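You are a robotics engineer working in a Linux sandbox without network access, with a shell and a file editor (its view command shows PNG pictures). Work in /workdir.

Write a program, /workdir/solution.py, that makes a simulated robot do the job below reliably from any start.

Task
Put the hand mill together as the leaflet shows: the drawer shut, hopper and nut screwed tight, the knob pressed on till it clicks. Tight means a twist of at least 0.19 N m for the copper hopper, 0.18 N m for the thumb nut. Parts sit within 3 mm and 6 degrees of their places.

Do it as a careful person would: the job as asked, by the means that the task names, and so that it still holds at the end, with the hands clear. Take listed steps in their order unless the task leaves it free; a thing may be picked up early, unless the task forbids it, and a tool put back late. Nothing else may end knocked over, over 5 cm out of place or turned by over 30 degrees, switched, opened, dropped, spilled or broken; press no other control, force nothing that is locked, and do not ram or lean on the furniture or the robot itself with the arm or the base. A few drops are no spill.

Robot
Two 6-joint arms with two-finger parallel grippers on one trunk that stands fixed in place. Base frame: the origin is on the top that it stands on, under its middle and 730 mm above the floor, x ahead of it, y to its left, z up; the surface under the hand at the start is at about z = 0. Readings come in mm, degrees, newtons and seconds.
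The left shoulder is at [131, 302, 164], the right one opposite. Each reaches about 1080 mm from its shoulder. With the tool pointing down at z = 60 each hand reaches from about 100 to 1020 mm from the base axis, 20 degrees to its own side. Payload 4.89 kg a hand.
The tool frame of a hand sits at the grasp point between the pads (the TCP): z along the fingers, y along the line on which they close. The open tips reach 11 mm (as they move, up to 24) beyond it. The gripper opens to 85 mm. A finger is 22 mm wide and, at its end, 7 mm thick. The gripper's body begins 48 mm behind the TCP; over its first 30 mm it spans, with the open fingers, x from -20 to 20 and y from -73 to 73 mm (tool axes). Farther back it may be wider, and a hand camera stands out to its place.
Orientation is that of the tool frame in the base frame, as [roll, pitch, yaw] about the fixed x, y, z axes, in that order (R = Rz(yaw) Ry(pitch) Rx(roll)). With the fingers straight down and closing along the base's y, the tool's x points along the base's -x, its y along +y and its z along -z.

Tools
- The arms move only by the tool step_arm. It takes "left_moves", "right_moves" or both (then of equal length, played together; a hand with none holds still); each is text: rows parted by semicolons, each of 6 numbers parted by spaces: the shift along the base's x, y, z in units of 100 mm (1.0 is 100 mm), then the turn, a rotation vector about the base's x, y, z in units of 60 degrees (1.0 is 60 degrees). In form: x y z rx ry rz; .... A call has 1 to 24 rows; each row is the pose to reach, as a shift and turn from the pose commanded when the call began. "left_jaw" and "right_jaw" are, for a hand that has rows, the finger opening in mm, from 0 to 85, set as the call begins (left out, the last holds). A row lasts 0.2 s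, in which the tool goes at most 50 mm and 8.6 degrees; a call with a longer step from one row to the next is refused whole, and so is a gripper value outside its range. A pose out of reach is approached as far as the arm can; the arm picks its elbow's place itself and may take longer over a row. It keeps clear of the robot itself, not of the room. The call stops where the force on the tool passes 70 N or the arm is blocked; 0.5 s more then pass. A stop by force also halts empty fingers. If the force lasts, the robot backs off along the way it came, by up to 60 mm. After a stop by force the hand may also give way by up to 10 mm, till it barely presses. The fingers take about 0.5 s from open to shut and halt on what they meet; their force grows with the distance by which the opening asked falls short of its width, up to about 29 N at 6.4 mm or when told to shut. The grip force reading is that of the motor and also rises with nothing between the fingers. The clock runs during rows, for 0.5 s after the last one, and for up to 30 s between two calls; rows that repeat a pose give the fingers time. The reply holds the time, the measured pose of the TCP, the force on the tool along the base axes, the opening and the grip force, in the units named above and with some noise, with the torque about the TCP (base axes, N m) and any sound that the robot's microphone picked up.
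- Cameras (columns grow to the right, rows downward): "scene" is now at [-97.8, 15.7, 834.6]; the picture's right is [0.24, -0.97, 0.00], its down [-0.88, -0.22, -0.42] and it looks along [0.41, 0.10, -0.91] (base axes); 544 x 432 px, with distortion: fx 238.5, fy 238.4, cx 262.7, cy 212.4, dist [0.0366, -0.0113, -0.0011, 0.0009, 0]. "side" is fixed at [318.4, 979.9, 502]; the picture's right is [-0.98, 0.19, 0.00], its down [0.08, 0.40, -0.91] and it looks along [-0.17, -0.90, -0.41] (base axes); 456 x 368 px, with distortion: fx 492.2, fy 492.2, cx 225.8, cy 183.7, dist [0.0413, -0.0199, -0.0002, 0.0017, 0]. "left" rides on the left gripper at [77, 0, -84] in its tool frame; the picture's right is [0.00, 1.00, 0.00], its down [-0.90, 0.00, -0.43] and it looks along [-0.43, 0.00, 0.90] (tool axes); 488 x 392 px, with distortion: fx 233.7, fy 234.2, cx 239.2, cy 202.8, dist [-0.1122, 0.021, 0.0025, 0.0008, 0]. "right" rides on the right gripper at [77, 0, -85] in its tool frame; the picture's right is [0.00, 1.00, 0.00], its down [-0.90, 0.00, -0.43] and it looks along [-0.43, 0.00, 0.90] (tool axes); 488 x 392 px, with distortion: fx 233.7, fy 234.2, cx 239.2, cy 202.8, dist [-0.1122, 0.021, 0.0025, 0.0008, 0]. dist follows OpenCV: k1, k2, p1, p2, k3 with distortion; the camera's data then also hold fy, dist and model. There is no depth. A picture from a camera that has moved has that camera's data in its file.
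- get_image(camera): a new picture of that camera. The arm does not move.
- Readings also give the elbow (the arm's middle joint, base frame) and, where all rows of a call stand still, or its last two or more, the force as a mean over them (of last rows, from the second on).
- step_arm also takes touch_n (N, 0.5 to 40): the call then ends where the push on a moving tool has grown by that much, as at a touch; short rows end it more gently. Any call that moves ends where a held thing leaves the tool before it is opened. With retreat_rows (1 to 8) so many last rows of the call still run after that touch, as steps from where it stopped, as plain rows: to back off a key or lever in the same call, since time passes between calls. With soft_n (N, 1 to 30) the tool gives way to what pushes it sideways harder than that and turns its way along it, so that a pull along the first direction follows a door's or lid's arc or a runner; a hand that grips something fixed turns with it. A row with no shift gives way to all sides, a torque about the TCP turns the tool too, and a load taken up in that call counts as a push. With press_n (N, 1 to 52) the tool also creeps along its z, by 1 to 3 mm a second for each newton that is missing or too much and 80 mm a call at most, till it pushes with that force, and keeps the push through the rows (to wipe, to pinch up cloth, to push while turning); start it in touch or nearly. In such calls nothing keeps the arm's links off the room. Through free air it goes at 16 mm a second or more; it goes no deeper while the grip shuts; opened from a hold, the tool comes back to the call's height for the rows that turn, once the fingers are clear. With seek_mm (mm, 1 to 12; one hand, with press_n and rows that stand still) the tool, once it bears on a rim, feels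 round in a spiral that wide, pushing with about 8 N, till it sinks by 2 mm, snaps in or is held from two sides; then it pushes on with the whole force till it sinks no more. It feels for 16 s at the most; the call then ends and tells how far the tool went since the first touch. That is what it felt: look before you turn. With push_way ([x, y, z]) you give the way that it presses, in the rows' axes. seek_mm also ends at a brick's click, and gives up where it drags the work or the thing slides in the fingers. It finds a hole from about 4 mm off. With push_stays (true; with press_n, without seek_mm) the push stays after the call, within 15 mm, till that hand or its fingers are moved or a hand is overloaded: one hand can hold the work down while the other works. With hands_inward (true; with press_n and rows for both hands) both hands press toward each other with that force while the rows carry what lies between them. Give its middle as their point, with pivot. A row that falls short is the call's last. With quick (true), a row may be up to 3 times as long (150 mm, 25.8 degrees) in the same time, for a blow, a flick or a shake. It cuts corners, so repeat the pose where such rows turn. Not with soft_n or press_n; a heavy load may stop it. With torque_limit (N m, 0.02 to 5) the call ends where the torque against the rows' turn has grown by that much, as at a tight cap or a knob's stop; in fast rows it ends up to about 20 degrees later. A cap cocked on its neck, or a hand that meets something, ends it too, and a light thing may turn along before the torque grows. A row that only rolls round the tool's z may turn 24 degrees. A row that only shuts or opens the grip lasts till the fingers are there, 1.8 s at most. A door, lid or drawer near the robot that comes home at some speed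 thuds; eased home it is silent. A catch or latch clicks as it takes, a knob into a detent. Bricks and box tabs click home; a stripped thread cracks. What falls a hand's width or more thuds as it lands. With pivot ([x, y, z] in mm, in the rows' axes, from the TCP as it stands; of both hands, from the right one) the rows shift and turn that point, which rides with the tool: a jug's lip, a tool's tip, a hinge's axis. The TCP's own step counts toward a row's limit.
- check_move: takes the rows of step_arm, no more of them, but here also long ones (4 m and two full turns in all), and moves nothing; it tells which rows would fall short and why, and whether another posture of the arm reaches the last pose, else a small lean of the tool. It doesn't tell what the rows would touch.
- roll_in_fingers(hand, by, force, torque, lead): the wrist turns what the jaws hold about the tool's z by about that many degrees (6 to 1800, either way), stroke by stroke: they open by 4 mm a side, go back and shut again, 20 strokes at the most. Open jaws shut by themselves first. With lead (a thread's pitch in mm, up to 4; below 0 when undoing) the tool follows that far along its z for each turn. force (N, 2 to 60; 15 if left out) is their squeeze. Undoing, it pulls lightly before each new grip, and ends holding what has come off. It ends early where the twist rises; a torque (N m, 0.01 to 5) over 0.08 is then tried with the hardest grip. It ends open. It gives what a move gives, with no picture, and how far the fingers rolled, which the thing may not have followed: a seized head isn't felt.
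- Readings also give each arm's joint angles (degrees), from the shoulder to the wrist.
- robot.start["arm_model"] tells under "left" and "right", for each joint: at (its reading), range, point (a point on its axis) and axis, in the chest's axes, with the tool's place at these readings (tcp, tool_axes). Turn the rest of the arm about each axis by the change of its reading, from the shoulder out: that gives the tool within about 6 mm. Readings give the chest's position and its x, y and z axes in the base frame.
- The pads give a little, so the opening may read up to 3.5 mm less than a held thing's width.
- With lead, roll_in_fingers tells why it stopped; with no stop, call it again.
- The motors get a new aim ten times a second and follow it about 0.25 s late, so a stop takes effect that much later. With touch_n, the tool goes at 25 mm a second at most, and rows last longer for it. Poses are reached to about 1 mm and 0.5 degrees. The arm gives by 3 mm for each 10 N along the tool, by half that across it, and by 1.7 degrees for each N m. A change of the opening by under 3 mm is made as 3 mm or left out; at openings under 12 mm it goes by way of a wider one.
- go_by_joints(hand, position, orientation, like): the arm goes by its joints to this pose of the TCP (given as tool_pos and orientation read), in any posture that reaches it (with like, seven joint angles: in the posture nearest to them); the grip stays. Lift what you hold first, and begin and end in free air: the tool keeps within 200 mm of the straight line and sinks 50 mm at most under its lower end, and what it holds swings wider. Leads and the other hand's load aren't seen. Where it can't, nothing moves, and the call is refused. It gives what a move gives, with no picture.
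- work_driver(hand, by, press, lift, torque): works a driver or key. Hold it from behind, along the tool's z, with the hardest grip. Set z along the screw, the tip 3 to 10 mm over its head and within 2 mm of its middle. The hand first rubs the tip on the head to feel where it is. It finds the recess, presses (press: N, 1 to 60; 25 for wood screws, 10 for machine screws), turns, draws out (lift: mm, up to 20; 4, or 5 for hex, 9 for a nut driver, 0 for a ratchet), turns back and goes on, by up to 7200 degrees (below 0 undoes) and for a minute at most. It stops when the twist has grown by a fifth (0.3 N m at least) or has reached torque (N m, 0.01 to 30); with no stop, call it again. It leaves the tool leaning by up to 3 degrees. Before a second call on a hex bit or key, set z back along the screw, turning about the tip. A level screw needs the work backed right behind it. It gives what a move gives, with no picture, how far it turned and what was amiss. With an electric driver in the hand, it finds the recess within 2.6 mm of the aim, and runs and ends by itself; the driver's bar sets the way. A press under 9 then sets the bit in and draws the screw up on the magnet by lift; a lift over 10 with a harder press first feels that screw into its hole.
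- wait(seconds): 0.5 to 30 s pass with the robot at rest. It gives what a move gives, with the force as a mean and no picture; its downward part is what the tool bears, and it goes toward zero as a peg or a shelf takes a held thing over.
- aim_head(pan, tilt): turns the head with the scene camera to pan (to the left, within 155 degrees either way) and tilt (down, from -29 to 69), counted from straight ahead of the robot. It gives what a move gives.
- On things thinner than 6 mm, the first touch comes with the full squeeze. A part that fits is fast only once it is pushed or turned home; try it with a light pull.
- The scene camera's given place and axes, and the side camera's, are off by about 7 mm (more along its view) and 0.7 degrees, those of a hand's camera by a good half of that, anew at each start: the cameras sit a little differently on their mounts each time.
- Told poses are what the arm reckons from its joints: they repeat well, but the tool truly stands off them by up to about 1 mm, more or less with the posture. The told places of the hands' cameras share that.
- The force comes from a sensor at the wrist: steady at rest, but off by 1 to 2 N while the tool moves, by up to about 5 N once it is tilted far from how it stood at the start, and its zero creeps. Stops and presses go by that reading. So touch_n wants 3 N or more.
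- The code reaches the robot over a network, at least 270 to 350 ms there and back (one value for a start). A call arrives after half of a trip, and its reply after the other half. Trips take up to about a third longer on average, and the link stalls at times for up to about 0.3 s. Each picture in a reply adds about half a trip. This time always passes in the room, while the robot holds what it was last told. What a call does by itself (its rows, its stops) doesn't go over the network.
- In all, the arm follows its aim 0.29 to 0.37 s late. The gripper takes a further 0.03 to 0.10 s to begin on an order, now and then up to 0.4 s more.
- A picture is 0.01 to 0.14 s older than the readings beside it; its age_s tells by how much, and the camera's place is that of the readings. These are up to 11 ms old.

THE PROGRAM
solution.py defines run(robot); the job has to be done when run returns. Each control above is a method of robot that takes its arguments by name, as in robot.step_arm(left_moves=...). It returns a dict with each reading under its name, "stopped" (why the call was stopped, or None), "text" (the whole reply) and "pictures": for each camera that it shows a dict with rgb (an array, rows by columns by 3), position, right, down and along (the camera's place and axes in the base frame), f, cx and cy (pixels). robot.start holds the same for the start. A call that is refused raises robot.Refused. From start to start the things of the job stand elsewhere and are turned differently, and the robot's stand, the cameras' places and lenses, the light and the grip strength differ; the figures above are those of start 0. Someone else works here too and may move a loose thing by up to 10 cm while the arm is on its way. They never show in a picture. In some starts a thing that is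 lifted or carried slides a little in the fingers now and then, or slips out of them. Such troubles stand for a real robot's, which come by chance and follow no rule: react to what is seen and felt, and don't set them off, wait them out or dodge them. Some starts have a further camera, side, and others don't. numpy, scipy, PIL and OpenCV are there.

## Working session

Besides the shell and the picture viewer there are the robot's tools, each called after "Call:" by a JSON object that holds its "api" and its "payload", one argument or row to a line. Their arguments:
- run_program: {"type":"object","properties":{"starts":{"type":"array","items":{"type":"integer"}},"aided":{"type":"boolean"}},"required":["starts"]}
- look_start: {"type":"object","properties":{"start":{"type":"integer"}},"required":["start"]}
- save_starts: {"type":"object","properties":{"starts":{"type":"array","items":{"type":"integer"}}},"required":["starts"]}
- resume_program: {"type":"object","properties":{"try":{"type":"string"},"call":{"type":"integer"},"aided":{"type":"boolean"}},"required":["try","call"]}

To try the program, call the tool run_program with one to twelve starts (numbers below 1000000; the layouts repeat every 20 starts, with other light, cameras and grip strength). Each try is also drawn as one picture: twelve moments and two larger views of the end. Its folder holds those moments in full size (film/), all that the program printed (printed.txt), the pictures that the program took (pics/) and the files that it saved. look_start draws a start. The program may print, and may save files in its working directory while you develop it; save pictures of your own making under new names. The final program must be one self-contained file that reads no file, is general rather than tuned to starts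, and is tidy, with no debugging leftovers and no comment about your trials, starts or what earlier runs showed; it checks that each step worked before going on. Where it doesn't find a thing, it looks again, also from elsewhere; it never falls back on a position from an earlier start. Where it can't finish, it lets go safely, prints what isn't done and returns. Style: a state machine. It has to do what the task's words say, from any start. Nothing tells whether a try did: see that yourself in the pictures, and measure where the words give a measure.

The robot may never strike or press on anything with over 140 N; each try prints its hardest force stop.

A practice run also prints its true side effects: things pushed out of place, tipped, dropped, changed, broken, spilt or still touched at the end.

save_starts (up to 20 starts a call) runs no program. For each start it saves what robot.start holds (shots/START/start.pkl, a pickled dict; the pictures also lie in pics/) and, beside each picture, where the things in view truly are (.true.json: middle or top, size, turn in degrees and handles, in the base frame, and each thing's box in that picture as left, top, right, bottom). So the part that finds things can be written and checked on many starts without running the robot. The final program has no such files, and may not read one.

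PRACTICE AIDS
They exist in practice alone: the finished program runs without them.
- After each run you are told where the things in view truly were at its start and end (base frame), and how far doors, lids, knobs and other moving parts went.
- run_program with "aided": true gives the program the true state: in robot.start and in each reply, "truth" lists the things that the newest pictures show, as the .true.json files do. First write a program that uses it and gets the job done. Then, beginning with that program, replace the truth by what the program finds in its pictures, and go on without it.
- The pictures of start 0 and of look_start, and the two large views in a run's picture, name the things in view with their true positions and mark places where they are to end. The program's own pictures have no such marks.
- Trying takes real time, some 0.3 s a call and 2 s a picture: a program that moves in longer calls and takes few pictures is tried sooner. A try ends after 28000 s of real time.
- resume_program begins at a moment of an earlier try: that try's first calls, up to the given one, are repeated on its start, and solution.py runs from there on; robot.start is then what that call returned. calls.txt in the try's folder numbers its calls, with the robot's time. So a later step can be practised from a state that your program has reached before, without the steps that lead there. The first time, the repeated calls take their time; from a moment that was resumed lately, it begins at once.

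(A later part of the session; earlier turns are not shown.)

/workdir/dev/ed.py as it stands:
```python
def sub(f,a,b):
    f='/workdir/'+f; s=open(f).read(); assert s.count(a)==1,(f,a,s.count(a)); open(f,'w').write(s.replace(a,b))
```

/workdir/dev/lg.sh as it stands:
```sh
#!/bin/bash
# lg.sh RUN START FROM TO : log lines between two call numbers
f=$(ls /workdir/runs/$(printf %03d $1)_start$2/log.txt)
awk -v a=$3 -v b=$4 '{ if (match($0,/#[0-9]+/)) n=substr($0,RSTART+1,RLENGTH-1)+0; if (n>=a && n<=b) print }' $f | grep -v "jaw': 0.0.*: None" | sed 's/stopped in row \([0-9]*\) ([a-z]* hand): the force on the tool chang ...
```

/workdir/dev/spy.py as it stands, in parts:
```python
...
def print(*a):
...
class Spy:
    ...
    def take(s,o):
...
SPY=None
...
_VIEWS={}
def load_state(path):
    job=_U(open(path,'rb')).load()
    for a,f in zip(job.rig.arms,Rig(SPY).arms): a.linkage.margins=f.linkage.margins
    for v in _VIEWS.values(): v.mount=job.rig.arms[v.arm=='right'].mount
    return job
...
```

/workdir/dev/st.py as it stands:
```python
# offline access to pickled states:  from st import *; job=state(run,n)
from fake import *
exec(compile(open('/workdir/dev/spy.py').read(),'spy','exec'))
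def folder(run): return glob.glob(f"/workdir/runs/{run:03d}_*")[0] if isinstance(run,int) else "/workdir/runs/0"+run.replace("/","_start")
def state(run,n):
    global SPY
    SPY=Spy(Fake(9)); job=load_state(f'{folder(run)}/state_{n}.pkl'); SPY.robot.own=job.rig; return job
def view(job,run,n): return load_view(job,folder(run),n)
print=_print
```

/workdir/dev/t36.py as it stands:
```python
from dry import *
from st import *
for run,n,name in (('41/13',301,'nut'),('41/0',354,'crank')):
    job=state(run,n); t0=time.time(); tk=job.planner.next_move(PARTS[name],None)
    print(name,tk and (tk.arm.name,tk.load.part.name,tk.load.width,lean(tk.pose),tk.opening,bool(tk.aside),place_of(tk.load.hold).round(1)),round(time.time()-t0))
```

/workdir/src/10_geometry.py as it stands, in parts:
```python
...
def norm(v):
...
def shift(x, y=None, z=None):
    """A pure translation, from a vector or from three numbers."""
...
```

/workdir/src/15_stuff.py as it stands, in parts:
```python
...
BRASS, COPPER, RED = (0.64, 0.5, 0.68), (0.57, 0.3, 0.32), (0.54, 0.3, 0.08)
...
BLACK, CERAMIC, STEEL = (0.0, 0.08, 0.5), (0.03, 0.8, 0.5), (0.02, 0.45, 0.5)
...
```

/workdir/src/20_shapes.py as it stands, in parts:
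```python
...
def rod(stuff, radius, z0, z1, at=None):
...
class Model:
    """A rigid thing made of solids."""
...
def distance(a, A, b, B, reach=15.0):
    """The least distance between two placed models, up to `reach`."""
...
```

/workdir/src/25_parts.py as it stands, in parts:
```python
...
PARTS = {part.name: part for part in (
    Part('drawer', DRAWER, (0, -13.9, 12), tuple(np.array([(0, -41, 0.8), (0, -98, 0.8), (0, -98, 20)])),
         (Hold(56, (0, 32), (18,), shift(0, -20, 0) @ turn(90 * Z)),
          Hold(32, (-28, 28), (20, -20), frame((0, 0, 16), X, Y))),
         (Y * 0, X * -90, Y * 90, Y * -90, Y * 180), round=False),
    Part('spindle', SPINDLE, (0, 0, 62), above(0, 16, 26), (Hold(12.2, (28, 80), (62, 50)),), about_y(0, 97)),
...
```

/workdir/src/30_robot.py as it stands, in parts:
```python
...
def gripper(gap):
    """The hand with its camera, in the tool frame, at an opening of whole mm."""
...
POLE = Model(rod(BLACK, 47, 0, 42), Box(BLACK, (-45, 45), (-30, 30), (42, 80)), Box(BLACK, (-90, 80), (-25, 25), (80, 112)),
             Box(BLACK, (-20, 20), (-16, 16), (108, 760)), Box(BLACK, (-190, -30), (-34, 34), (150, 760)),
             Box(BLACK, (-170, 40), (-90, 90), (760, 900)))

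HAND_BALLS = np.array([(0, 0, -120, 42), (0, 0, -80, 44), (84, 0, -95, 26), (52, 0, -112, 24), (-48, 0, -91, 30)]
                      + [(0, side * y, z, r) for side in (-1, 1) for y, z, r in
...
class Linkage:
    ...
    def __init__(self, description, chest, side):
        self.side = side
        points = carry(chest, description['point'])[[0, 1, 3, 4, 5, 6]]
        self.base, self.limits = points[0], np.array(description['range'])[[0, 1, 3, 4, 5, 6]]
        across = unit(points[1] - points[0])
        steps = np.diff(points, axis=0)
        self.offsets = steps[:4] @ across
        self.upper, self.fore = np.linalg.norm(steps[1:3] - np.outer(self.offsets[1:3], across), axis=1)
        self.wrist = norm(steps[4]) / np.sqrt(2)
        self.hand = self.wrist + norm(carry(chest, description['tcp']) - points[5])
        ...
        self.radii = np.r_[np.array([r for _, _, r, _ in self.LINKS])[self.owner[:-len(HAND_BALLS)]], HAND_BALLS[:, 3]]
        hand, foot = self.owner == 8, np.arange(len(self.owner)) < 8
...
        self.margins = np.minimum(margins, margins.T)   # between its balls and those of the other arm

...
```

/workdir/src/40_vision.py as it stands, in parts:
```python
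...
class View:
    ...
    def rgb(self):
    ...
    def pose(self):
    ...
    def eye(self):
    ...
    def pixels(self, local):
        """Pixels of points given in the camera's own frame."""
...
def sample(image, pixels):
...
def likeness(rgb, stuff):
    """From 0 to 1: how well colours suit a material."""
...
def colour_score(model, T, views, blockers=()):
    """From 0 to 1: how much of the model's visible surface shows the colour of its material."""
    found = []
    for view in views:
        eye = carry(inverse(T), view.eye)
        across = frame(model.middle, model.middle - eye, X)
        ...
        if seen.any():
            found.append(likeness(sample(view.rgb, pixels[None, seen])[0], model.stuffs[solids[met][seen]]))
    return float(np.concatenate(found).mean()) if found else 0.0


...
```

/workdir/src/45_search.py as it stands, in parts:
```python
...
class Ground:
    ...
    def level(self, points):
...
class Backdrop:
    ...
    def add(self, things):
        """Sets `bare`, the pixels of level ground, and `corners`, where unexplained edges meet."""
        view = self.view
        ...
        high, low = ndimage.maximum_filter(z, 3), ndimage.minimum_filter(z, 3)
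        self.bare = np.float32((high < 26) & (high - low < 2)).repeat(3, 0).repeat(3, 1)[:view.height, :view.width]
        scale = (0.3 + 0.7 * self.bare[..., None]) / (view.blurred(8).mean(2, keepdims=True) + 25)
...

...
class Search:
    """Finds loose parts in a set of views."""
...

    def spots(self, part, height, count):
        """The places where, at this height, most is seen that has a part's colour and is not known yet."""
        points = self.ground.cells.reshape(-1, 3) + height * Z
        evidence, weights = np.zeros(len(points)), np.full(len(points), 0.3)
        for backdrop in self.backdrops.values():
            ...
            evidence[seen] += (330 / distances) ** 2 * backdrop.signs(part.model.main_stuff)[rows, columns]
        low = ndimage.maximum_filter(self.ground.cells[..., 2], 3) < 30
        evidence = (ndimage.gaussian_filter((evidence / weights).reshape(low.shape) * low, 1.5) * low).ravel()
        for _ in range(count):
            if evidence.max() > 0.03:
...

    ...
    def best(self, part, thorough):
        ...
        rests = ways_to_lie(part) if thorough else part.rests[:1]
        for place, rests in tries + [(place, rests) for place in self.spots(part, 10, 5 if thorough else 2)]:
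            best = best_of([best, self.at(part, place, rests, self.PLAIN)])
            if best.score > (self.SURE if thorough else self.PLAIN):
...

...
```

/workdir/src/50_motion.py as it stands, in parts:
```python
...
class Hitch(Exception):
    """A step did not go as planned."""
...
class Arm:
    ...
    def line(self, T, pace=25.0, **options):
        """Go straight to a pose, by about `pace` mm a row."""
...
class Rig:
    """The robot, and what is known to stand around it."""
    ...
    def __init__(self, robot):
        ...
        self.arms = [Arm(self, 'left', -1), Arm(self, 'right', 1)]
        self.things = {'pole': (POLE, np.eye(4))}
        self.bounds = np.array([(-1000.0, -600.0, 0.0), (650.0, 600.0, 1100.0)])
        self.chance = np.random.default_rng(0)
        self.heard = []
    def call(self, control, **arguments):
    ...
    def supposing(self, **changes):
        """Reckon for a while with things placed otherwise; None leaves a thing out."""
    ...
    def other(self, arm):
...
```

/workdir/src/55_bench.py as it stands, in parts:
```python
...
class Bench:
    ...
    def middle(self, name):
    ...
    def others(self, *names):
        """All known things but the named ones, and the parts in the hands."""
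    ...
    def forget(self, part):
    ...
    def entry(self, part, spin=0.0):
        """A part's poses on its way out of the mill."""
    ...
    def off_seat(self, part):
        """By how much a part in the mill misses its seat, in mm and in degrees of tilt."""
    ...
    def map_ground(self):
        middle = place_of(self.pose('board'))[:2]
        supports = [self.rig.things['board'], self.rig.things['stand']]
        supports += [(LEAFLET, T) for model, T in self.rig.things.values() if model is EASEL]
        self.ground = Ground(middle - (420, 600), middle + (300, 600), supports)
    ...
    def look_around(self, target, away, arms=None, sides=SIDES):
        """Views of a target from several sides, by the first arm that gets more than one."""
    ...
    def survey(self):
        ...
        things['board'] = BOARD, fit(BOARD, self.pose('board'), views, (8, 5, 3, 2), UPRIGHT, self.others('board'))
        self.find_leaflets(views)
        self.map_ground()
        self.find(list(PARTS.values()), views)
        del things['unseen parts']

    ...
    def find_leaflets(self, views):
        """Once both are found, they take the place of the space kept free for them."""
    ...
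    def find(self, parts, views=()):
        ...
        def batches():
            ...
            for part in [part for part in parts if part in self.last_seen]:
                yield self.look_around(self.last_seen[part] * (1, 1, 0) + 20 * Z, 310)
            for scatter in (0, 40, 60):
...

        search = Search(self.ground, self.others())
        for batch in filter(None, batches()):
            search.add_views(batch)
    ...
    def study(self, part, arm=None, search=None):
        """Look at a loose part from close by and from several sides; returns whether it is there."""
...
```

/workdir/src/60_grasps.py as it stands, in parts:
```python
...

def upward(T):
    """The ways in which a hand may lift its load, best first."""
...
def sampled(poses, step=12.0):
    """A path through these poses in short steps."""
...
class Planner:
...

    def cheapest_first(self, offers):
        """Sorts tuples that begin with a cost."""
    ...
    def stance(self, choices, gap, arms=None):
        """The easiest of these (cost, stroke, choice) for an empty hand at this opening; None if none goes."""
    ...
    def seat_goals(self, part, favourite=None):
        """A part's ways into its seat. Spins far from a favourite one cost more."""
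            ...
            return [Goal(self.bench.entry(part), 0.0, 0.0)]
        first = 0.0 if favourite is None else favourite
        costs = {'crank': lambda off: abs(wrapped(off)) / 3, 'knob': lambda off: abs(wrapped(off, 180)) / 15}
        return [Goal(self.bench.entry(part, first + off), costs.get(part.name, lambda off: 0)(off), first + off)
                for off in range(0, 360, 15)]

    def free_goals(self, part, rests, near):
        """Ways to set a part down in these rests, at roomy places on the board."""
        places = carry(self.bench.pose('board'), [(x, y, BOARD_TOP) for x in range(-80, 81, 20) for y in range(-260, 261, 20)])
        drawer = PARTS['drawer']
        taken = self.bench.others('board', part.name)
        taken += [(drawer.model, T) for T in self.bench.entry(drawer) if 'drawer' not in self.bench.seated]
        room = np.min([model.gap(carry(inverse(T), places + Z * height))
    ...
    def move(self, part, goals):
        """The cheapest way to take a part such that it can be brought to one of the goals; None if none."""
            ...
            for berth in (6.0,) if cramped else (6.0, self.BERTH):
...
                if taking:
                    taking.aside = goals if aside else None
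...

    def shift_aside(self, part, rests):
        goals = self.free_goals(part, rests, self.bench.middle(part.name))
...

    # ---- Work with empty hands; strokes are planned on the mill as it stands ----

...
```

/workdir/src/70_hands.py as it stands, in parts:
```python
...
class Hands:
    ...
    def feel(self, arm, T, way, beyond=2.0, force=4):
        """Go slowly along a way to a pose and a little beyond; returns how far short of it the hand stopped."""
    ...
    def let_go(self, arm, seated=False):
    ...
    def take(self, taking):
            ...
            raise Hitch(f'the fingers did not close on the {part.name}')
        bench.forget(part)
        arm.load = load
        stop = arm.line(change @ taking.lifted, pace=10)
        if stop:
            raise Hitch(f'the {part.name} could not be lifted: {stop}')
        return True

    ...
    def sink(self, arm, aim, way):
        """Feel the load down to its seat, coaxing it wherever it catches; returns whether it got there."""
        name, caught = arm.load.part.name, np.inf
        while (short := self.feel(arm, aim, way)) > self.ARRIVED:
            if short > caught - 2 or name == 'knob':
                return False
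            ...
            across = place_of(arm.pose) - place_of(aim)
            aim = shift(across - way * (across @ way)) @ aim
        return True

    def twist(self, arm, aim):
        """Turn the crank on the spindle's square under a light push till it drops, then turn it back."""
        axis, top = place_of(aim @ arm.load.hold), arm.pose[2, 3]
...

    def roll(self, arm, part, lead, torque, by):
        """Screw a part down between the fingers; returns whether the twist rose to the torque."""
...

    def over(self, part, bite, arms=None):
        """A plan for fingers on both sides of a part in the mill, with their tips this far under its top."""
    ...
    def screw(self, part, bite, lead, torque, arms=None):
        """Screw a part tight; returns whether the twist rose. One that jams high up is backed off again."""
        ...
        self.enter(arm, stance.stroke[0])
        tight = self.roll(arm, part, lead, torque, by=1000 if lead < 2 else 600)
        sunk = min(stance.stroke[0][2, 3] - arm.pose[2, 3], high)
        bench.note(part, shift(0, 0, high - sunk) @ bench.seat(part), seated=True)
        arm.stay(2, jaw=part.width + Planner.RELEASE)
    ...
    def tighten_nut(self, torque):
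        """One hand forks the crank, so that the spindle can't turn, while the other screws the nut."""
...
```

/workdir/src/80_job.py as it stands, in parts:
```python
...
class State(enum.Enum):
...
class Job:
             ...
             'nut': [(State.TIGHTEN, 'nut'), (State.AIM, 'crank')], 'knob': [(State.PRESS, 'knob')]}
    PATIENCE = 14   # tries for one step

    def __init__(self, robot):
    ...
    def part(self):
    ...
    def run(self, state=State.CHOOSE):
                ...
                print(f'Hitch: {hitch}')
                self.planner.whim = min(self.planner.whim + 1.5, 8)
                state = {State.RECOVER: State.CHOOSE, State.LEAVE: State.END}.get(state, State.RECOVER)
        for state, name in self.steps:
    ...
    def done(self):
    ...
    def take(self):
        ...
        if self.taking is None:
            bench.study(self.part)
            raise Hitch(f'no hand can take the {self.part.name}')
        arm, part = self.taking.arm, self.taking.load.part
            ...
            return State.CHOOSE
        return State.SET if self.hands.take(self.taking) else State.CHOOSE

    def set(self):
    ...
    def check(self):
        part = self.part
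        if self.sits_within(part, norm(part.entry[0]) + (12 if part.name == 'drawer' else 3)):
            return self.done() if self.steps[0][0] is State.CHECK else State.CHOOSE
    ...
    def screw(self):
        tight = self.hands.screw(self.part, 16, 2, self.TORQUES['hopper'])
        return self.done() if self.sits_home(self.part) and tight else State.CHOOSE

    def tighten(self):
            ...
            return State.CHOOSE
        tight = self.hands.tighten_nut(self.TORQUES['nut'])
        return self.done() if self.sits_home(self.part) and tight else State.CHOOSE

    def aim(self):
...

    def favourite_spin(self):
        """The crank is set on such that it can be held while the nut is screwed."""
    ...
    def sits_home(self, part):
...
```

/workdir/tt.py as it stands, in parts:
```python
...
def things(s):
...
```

```bash
cd /workdir/dev; export OMP_NUM_THREADS=1 OPENBLAS_NUM_THREADS=1; python3 - <<'E'
from ed import sub
sub('src/30_robot.py','''        hand, foot = self.owner == 8, np.arange(len(self.owner)) < 8
        margins = np.where(np.outer(hand, foot | (self.owner >= 6)), 24, np.where(foot, 39, 48))
''','''        hand, low = self.owner == 8, np.arange(len(self.owner)) < 8
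        margins = np.select([np.outer(hand, self.owner == 0), np.outer(hand, low | (self.owner >= 6)), low], [6, 24, 39], 48)
''')
sub('src/30_robot.py','''HAND_BALLS = np''','''FOOT = Model(rod(BLACK, 76, 0, 100))

HAND_BALLS = np''')
sub('src/50_motion.py','''        self.things = {'pole': (POLE, np.eye(4))}
''','''        self.things = {'pole': (POLE, np.eye(4))}
        self.things.update({f'{arm.name} foot': (FOOT, shift(arm.linkage.base * (1, 1, 0))) for arm in self.arms})
''')
sub('dev/spy.py','''    for v in _VIEWS.values(): v.mount''','''    job.rig.things.update({k:v for k,v in Rig(SPY).things.items() if 'foot' in k})
    for v in _VIEWS.values(): v.mount''')
E
python3 t36.py; ./lg.sh 41 10 150 200 200 | grep -v "^    #.*mill" | head -40
```

```text
nut None 2
crank ('left', 'crank', 5.2, 0, 27.2, True, array([ 0. , 78. , 34.9])) 4
    #154 load hopper moved [0.4, 0.1] err [0.6, -0.2, -0.6] tilt 0/0 sc 0.67 0.68
    bring spin 135.0 lean 0 gap 58.0
      #165 step_arm left {'touch_n': 4} at [408.9, -73.2, 145.7] F [0.1, -0.3, -2.3]: touch r5| 
    #165 feel short 0.7
    #165 note hopper [408.5, -73.0, 116.4] seated off 6.7
[CHECK hopper] #167 t 350 cpu 41
    #168 note hopper [408.2, -72.8, 116.4] seated off 6.7 err [0.2, 0.2, 0.4] tilt 0/0 sc 0.58 0.57 0.57
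Done: put the hopper in
[SCREW hopper] #168 t 350 cpu 41
    #171 note hopper [408.6, -73.1, 116.5] seated off 6.8 err [0.6, -0.1, 0.5] tilt 0/0 sc 0.67 0.67 0.67
      #176 roll_in_fingers right {'by': 600, 'lead': 2, 'torque': 0.26} at [408.2, -73.2, 143.8] F [0.0, 0.3, 0.4]: None | fingers rolled: 600.0 / strokes: 5
      #177 roll_in_fingers right {'by': 600, 'lead': 2, 'torque': 0.26} at [408.2, -73.1, 141.1] F [-0.1, -0.4, 0.3]: the twist at the wrist rose to the torque asked for | fingers rolled: 474.0 / stro
    #177 note hopper [408.4, -73.3, 111.0] seated off 1.3
    #180 note hopper [407.5, -73.4, 111.0] seated off 1.3 err [-0.5, -0.4, 1.0] tilt 0/0 sc 0.66 0.65 0.66
Done: screw the hopper tight
[TAKE lid] #180 t 458 cpu 42
    plan ('lid', 'right', 'lean', 0, 'open', 79.6, '')
    #182 refit lid True err [0.0, -0.1, -0.2] tilt 0/0 sc 0.79
    #188 take True gap 57.2
[SET lid] #188 t 475 cpu 43
    #194 load lid moved [0.2, 0.2] err [-0.5, 0.0, -0.4] tilt 0/0 sc 0.59 0.59
    bring spin 195.0 lean 0 gap 57.2
```

```bash
cd /workdir/dev; export OMP_NUM_THREADS=1 OPENBLAS_NUM_THREADS=1; python3 - <<'E'
from ed import sub
f='src/60_grasps.py'
s=open('/workdir/'+f).read()
a=s.index('    def shift_aside('); b=s.index('    # ---- Work with empty hands')
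s=s[:a]+'''    def shift_aside(self, part, rests, spared=()):
        goals = self.free_goals(part, rests, self.bench.middle(part.name), spared)
        return self.move(part, goals) if goals else None

    def advance(self, part, favourite):
        """Take a part for its seat, or else to set it down where and how it is easier to take."""
        turned = (part.rests[1], -part.rests[1]) if part.round else part.rests[1:2]
        return (self.move(part, self.seat_goals(part, favourite)) or self.shift_aside(part, part.rests[:1])
                or self.shift_aside(part, turned))

    def clear_away(self, loose, space, margin):
        """Take one of the loose parts that lie within a margin of a space, the nearest first, to set it aside."""
        gaps = {part: min(distance(*placed, *self.rig.things[part.name], reach=margin) for placed in space) for part in loose}
        nearest = sorted((part for part in loose if gaps[part] < margin), key=gaps.get)
        return first(self.shift_aside(part, part.rests[:1], space) for part in nearest)

    def next_move(self, part, favourite=None):
        """The next move that brings a part nearer to its seat, be it to clear its way; None if there is none."""
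        loose = [other for other in PARTS.values()
                 if other is not part and other.name in self.rig.things and other.name not in self.bench.seated]
        path = [(part.model, T) for T in sampled(self.bench.entry(part), 25)]
        taking = self.clear_away(loose, path, 4) or self.advance(part, favourite)
        if taking:
            return taking
        with self.rig.supposing(**{other.name: None for other in loose}):
            wish = self.advance(part, favourite)
        return wish and self.clear_away(loose, path + [(gripper(85), T) for T in (wish.pose, wish.clear, wish.lifted)], 40)

'''+s[b:]
open('/workdir/'+f,'w').write(s)
sub(f,'''    def free_goals(self, part, rests, near):
        """Ways to set a part down in these rests, at roomy places on the board."""''','''    def free_goals(self, part, rests, near, spared=()):
        """Ways to set a part down in these rests, at roomy places on the board, away from the `spared` spaces."""''')
sub(f,'''self.bench.others('board', part.name)
''','''self.bench.others('board', part.name) + list(spared)
''')
sub(f,'''                taking = next(filter(None, (self.taking(arm, load, S, berth) for S in spins)), None)
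''','''                taking = first(self.taking(arm, load, S, berth) for S in spins)
''')
sub(f,'''def upward(T):''','''def first(results):
    """The first result that is not None; the later ones are not worked out."""
    return next(filter(None, results), None)


def upward(T):''')
sub(f,'''        first = 0.0 if favourite is None else favourite
''','''        best = favourite or 0.0
''')
sub(f,'''first + off), costs.get(part.name, lambda off: 0)(off), first + off)''','''best + off), costs.get(part.name, lambda off: 0)(off), best + off)''')
E
grep -n "first" ../src/[5-8]*.py | grep -v '"""\|_first\|#'; python3 t36.py; python3 t38.py | head -12
```

```text
../src/50_motion.py:60:        for first in range(0, len(poses), 20):
../src/50_motion.py:61:            rows = {f'{self.name}_moves': self.rows(poses[first:first + 20])}
../src/50_motion.py:216:            first = grow(trees[side], aim)
../src/50_motion.py:217:            second = grow(trees[1 - side], first[-1])
../src/50_motion.py:218:            if second[-1] is first[-1]:
../src/50_motion.py:219:                path = first + second[-2::-1]
../src/60_grasps.py:75:def first(results):
../src/60_grasps.py:275:                taking = first(self.taking(arm, load, S, berth) for S in spins)
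../src/60_grasps.py:297:        return first(self.shift_aside(part, part.rests[:1], space) for part in nearest)
../src/70_hands.py:166:            arm, first = stance.arm, stance.stroke[0]
../src/70_hands.py:174:            if stance and stance.arm is arm and max(apart(stance.stroke[0], first)) < 6:
nut ('right', 'brush', 13.8, 0, 35.8, True, array([ 0.,  0., 56.])) 3
crank ('left', 'crank', 5.2, 0, 27.2, True, array([ 0. , 78. , 34.9])) 4
{'pole': array([0., 0., 0.]), 'board': array([299., -50.,  -0.]), 'stand': array([315., -50.,  12.]), 'leaflet -1': array([ 483., -310.,   -0.]), 'leaflet 1': array([479., 169.,  -0.]), 'brush': array([ 240., -318.,   12.]), 'knob': array([ 422., -352.,   12.]), 'nut': array([ 156., -372.,   -0.]), 'drawer': array([300., -50.,  24.]), 'spindle': array([315., -50.,  74.]), 'ring': array([315., -50.,  80.]), 'hopper': array([315., -50.,  81.]), 'lid': array([315., -50., 134.]), 'collar': array([315., -50., 154.]), 'crank': array([315., -50., 161.]), 'left foot': array([ 60., 420.,   0.]), 'right foot': array([  60., -420.,    0.])}
(17, 60, 28, ['brush'], 8, 18, 0)
(14, 60, 13, ['board', 'brush'], 8, 11, 0)
(13, 60, 43, ['brush'], 8, 18, 0)
(9, 60, -2, ['board', 'brush'], 8, 9, 0)
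(6, 50, -2, ['board', 'brush'], 8, 2, 3)
(5, -40, 13, ['brush'], 8, 4, 3)
(4, -40, -2, [], 8, 16, 0)
(4, 50, 13, ['brush'], 8, 2, 3)
(2, -40, 28, ['brush'], 8, 4, 3)
(1, 50, 28, ['brush'], 8, 2, 3)
(0, 60, 58, ['brush'], 8, 2, 4)
```

```bash
cd /workdir; sed -i 's/def first(results)/def first_found(results)/; s/taking = first(/taking = first_found(/; s/return first(/return first_found(/' src/60_grasps.py; python3 - <<'E'
import glob,re,collections
R=collections.defaultdict(list)
for f in sorted(glob.glob('/workdir/runs/041_*/log.txt')):
    st='';prev=''
    for l in open(f):
        if l.startswith('['): st=l[1:l.index(']')]
        if 'plan (' in l and 'aside' in l: aside=True
        elif 'plan (' in l: aside=False
        m=re.search(r'feel short (\S+)',l)
        if m: R[st if not(aside and st.startswith('SET')) else 'aside'].append(m[1]+('' if 'touch r' in prev else '*'))
        prev=l
for k,v in R.items(): print(k,' '.join(v))
E
```

```text
SET drawer -2.2* -2.1* -2.2* -1.7* -2.2* -2.2* -1.4* -2.3* -1.9* 9.3* -10.4* -2.0* -2.4*
SHUT drawer 1.7* 1.3* 1.4* 2.3* 1.6* 1.4* 0.9* 1.5* 0.8* 0.9* 1.2* 0.7*
SET spindle 0.2* 1.0* 0.0* -0.1* 0.3* -0.1* -0.3* 1.0* 5.4* 1.1* -0.3* -0.3* -0.2*
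SET ring 0.5* 7.5* -1.2* 0.1* 0.6* 0.9* 0.1* 0.4* 0.4* -0.3* 0.2* 0.1* 0.4*
SET hopper 0.7* 0.4* 0.7* 1.0* 1.3* 0.4* 0.8* 0.8* 0.3* 1.0* -0.3* 0.6*
SET lid 0.1* 0.8* -0.3* 0.9* -0.1* 0.4* -0.1* 0.5* -0.2* 0.0* 0.2* 0.2*
SET collar -0.4* 0.2* -0.2* 0.0* -0.5* 0.5* -1.1* -0.1* 15.7* -1.2* 0.5* -0.9*
SET crank 8.4* 0.2* 8.2* 0.3* 8.8* 0.7* 8.3* 0.4* 8.9* 0.9* 7.8* 0.0* 7.3* -0.4* 7.2* -0.6* 7.2* 1.1* 0.4*
SET nut -0.2* 0.5* 0.4* 0.4* 0.3* 0.0* 0.0* 0.4* -0.7*
aside 0.2* 0.3* 0.3* -0.7* 0.5* -0.6* -0.3* -0.3* -0.1* 0.1*
SET knob 9.5* 0.5* 0.8* 10.3* 1.2* 11.2* 9.3* 10.0* 2.3* 9.7* 10.1* 0.6* 9.2* 9.8* 10.0* 0.3* 9.7* 0.6* 10.4* 9.6* 1.0* -0.3*
PRESS knob -1.9* 1.3* 0.8* -0.6* 1.5* 2.1* 0.4* 1.0* 1.6*
SET brush 20.1* -1.9* 19.1* -0.0* 19.6* -0.4* 0.4* 20.0* -0.7* 0.3* -0.5* -0.7* 18.8* -0.5*
```

```bash
cd /workdir/dev; export OMP_NUM_THREADS=1 OPENBLAS_NUM_THREADS=1; grep -h -A1 "rose to the torque" ../runs/041_*/log.txt | grep note | awk '{print $3,$NF}' | sort | tr '\n' ';'; python3 - <<'E'
from ed import sub
f='src/40_vision.py'
sub(f,'''    """From 0 to 1: how much of the model's visible surface shows the colour of its material."""
''','''    """From 0 to 1: how much of the model's visible surface shows the colour of its material, or glare on metal."""
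''')
sub(f,'''            found.append(likeness(sample(view.rgb, pixels[None, seen])[0], model.stuffs[solids[met][seen]]))
''','''            rgb = sample(view.rgb, pixels[None, seen])[0]
            glare = np.interp(rgb[:, 0], (215, 240), (0, 0.6)) * (model.main_stuff in METALS)
            found.append(np.maximum(likeness(rgb, model.stuffs[solids[met][seen]]), glare))
''')
open('/workdir/src/15_stuff.py','a').write('METALS = BRASS, COPPER, STEEL\n')
f='src/45_search.py'
sub(f,'np.float32((high < 26) & (high - low < 2))','np.float32(high - low < 2)')
sub(f,'"""Sets `bare`, the pixels of level ground,','"""Sets `bare`, the pixels of level surfaces,')
sub(f,'''    def spots(self, part, height, count):
        """The places where, at this height, most is seen that has a part's colour and is not known yet."""
''','''    def spots(self, part, height, count, raised=False):
        """The places where, at this height, most is seen that has a part's colour and is not known yet.

        They lie on low ground, or else on `raised` ground that is level.
        """
''')
sub(f,'''        low = ndimage.maximum_filter(self.ground.cells[..., 2], 3) < 30
        evidence = (ndimage.gaussian_filter((evidence / weights).reshape(low.shape) * low, 1.5) * low).ravel()
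''','''        high, low = (rank(self.ground.cells[..., 2], 3) for rank in (ndimage.maximum_filter, ndimage.minimum_filter))
        area = (low > 30) & (high - low < 2) if raised else high < 30
        evidence = (ndimage.gaussian_filter((evidence / weights).reshape(area.shape) * area, 1.5) * area).ravel()
''')
sub(f,'''        for place, rests in tries + [(place, rests) for place in self.spots(part, 10, 5 if thorough else 2)]:
''','''        places = itertools.chain(self.spots(part, 10, 5 if thorough else 2), self.spots(part, 10, 2 * thorough, raised=True))
        for place, rests in itertools.chain(tries, zip(places, itertools.repeat(rests))):
''')
sub(f,'''        points = self.ground.cells.reshape(-1, 3) + height * Z
''','''        points = self.ground.cells.reshape(-1, 3) + height * Z
''')
f='src/55_bench.py'
sub(f,'''        supports = [self.rig.things['board'], self.rig.things['stand']]
''','''        supports = [self.rig.things[name] for name in ('board', 'stand', *self.seated)]
''')
sub(f,'''        self.find_leaflets(views)
        self.map_ground()
''','''        self.find_leaflets(views)
''')
sub(f,'''        search = Search(self.ground, self.others())
''','''        self.map_ground()
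        search = Search(self.ground, self.others())
''')
sub(f,'''self.look_around(self.last_seen[part] * (1, 1, 0) + 20 * Z, 310)''','''self.look_around(self.last_seen[part] * (1, 1, 0) + 20 * Z, 310)''')
f='src/70_hands.py'
sub(f,'''        bench.forget(part)
        arm.load = load
        stop = arm.line(change @ taking.lifted, pace=10)
        if stop:
            raise Hitch(f'the {part.name} could not be lifted: {stop}')
''','''        seated, arm.load = part.name in bench.seated, load
        bench.forget(part)
        stop = arm.line(change @ taking.lifted, pace=10, **({'touch_n': 9} if seated else {}))
        if stop:
            self.let_go(arm, seated)
            raise Hitch(f'the {part.name} could not be lifted: {stop}')
''')
sub(f,'''        name, caught = arm.load.part.name, np.inf
        while (short := self.feel(arm, aim, way)) > self.ARRIVED:
''','''        name, caught = arm.load.part.name, np.inf
        while (short := self.feel(arm, aim, way, beyond=0 if name == 'drawer' else 8)) > self.ARRIVED:
''')
sub(f,'''            aim = shift(across - way * (across @ way)) @ aim
        return True
''','''            aim = shift(across - way * (across @ way)) @ aim
        if short < -6 and name != 'drawer':
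            raise Hitch(f'no seat is felt under the {name}')
        return True
''')
sub(f,'''        sunk = min(stance.stroke[0][2, 3] - arm.pose[2, 3], high)
''','''        sunk = np.clip(stance.stroke[0][2, 3] - arm.pose[2, 3], 0, high)
        if tight and high - sunk > 3.5:
            self.rig.call('roll_in_fingers', hand=arm.name, by=-min(360 * sunk / lead + 180, 1800), lead=-lead, force=40)
            tight, sunk = False, 0
''')
f='src/80_job.py'
sub(f,'''    PATIENCE = 14   # tries for one step
''','''    SLACK = {'drawer': 12, 'crank': 6.5}      # how far from where it was let go a part may be seen, if not 3 mm
    PATIENCE = 14                             # tries for one step
''')
sub(f,'''(12 if part.name == 'drawer' else 3)''','''self.SLACK.get(part.name, 3)''')
sub(f,'''                self.planner.whim = min(self.planner.whim + 1.5, 8)
''','''                self.planner.vary()
''')
sub(f,'''            bench.study(self.part)
            raise''','''            if self.part.name not in bench.seated:
                bench.study(self.part)
            raise''')
sub(f,'''        return State.SET if self.hands.take(self.taking) else State.CHOOSE
''','''        if self.hands.take(self.taking):
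            return State.SET
        self.planner.vary()
        return State.CHOOSE
''')
sub(f,'''        tight = self.hands.screw(self.part, 16, 2, self.TORQUES['hopper'])
        return self.done() if self.sits_home(self.part) and tight else State.CHOOSE
''','''        return self.after_screwing(self.hands.screw(self.part, 16, 2, self.TORQUES['hopper']))
''')
sub(f,'''        tight = self.hands.tighten_nut(self.TORQUES['nut'])
        return self.done() if self.sits_home(self.part) and tight else State.CHOOSE
''','''        return self.after_screwing(self.hands.tighten_nut(self.TORQUES['nut']))
''')
sub(f,'''    def favourite_spin(self):''','''    def after_screwing(self, tight):
        """A part whose thread has not caught is set on anew."""
        part = self.part
        if self.sits_home(part) and tight:
            return self.done()
        loose = part.name in self.bench.seated and self.bench.off_seat(part)[0] > norm(part.entry[0]) - 1.5
        return State.TAKE if loose else State.CHOOSE

    def favourite_spin(self):''')
sub('src/60_grasps.py','''    def cheapest_first(self''','''    def vary(self):
        self.whim = min(self.whim + 1.5, 8)

    def cheapest_first(self''')
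E
grep -n "Hold\|SET\|def feel" spy.py | head
```

```text
hopper 0.0;hopper 0.0;hopper 0.4;hopper 1.1;hopper 1.3;hopper 1.3;hopper 1.7;hopper 1.8;hopper 1.8;hopper 2.0;hopper 2.5;hopper 2.9;hopper 3.3;nut 0.0;nut 0.0;nut 0.0;nut 0.0;nut 0.0;nut 0.0;nut 0.0;nut 0.9;nut 1.8;
```

```bash
cd /workdir/dev; python3 - <<'E'
from ed import sub
f='src/70_hands.py'
s=open('/workdir/'+f).read()
a=s.index('    def roll('); b=s.index('    def over(')
s=s[:a]+'''    def roll(self, arm, lead, torque):
        """Screw down what is between the fingers; returns how far it went and whether the twist rose to the torque."""
        sunk = 0.0
        for _ in range(3):
            reply = self.rig.call('roll_in_fingers', hand=arm.name, by=1000 if lead < 2 else 600, lead=lead, torque=torque)
            sunk += reply['fingers rolled'] * lead / 360
            if 'rose to the torque' in reply['text']:
                return sunk, True
        return sunk, False

'''+s[b:]
open('/workdir/'+f,'w').write(s)
sub(f,'''        tight = self.roll(arm, part, lead, torque, by=1000 if lead < 2 else 600)
        sunk = np.clip(stance.stroke[0][2, 3] - arm.pose[2, 3], 0, high)
''','''        sunk, tight = self.roll(arm, lead, torque)
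''')
sub(f,'shift(0, 0, high - sunk) @','shift(0, 0, max(high - sunk, 0)) @')
E
cd ..; ./go; python3 -c "import ast;ast.parse(open('solution.py').read())"; cd dev; export OMP_NUM_THREADS=1 OPENBLAS_NUM_THREADS=1; ls t3*.py; sed -n 1,30p sf.py
```

```text
t3.py
t30.py
t31.py
t32.py
t33.py
t34.py
t35.py
t36.py
t37.py
t38.py
t39.py
from st import *
from scipy.spatial import cKDTree
from scipy.optimize import least_squares
def shapefit(build,par,free,sets,rounds=(3,2,2),stiff=UPRIGHT):
    "sets: list of [T,views,blockers]"
    par=dict(par)
    for reach in rounds:
        m=build(**par); obs=[]
        for k,S in enumerate(sets):
            S[0]=T=fit(m,S[0],S[1],(reach,),stiffness=stiff,blockers=S[2])
            for v in S[1]:
                t=Trace(v,m,T,S[2])
                if len(t.points)<6: continue
                px,n,off,mer=t.matches(T,reach); obs.append((k,v,px+n*off[:,None],n,mer*np.sqrt(t.weight),carry(T,t.points)))
        N=2*len(sets)
        def res(x):
            mm=build(**{**par,**dict(zip(free,x[N:]))}); out=[]
            for k,v,q,n,w,P0 in obs:
                TT=shift(*x[2*k:2*k+2],0)@sets[k][0]
                P,Tg,_,_=map(np.concatenate,zip(*(s.edges(carry(inverse(TT),v.eye),0.5) for s in mm.solids)))
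                P=carry(TT,P); Tg=Tg@TT[:3,:3].T; i=cKDTree(P).query(P0)[1]; Pn=P[i]+Tg[i]*((P0-P[i])*Tg[i]).sum(1)[:,None]
                out.append(((v.project(Pn)-q)*n).sum(1)*w)
            return np.concatenate(out+[0.3*(x[N:]-x0[N:])])
        x0=np.r_[np.zeros(N),[par[k] for k in free]]
        def jac(x):
            r=res(x); return np.array([(res(x+0.05*e)-r)/0.05 for e in np.eye(len(x))]).T
        r=least_squares(res,x0,jac,loss='soft_l1',f_scale=0.4,max_nfev=3)
        par.update(zip(free,r.x[N:]))
        for k,S in enumerate(sets): S[0]=shift(*r.x[2*k:2*k+2],0)@S[0]
    m=build(**par)
```

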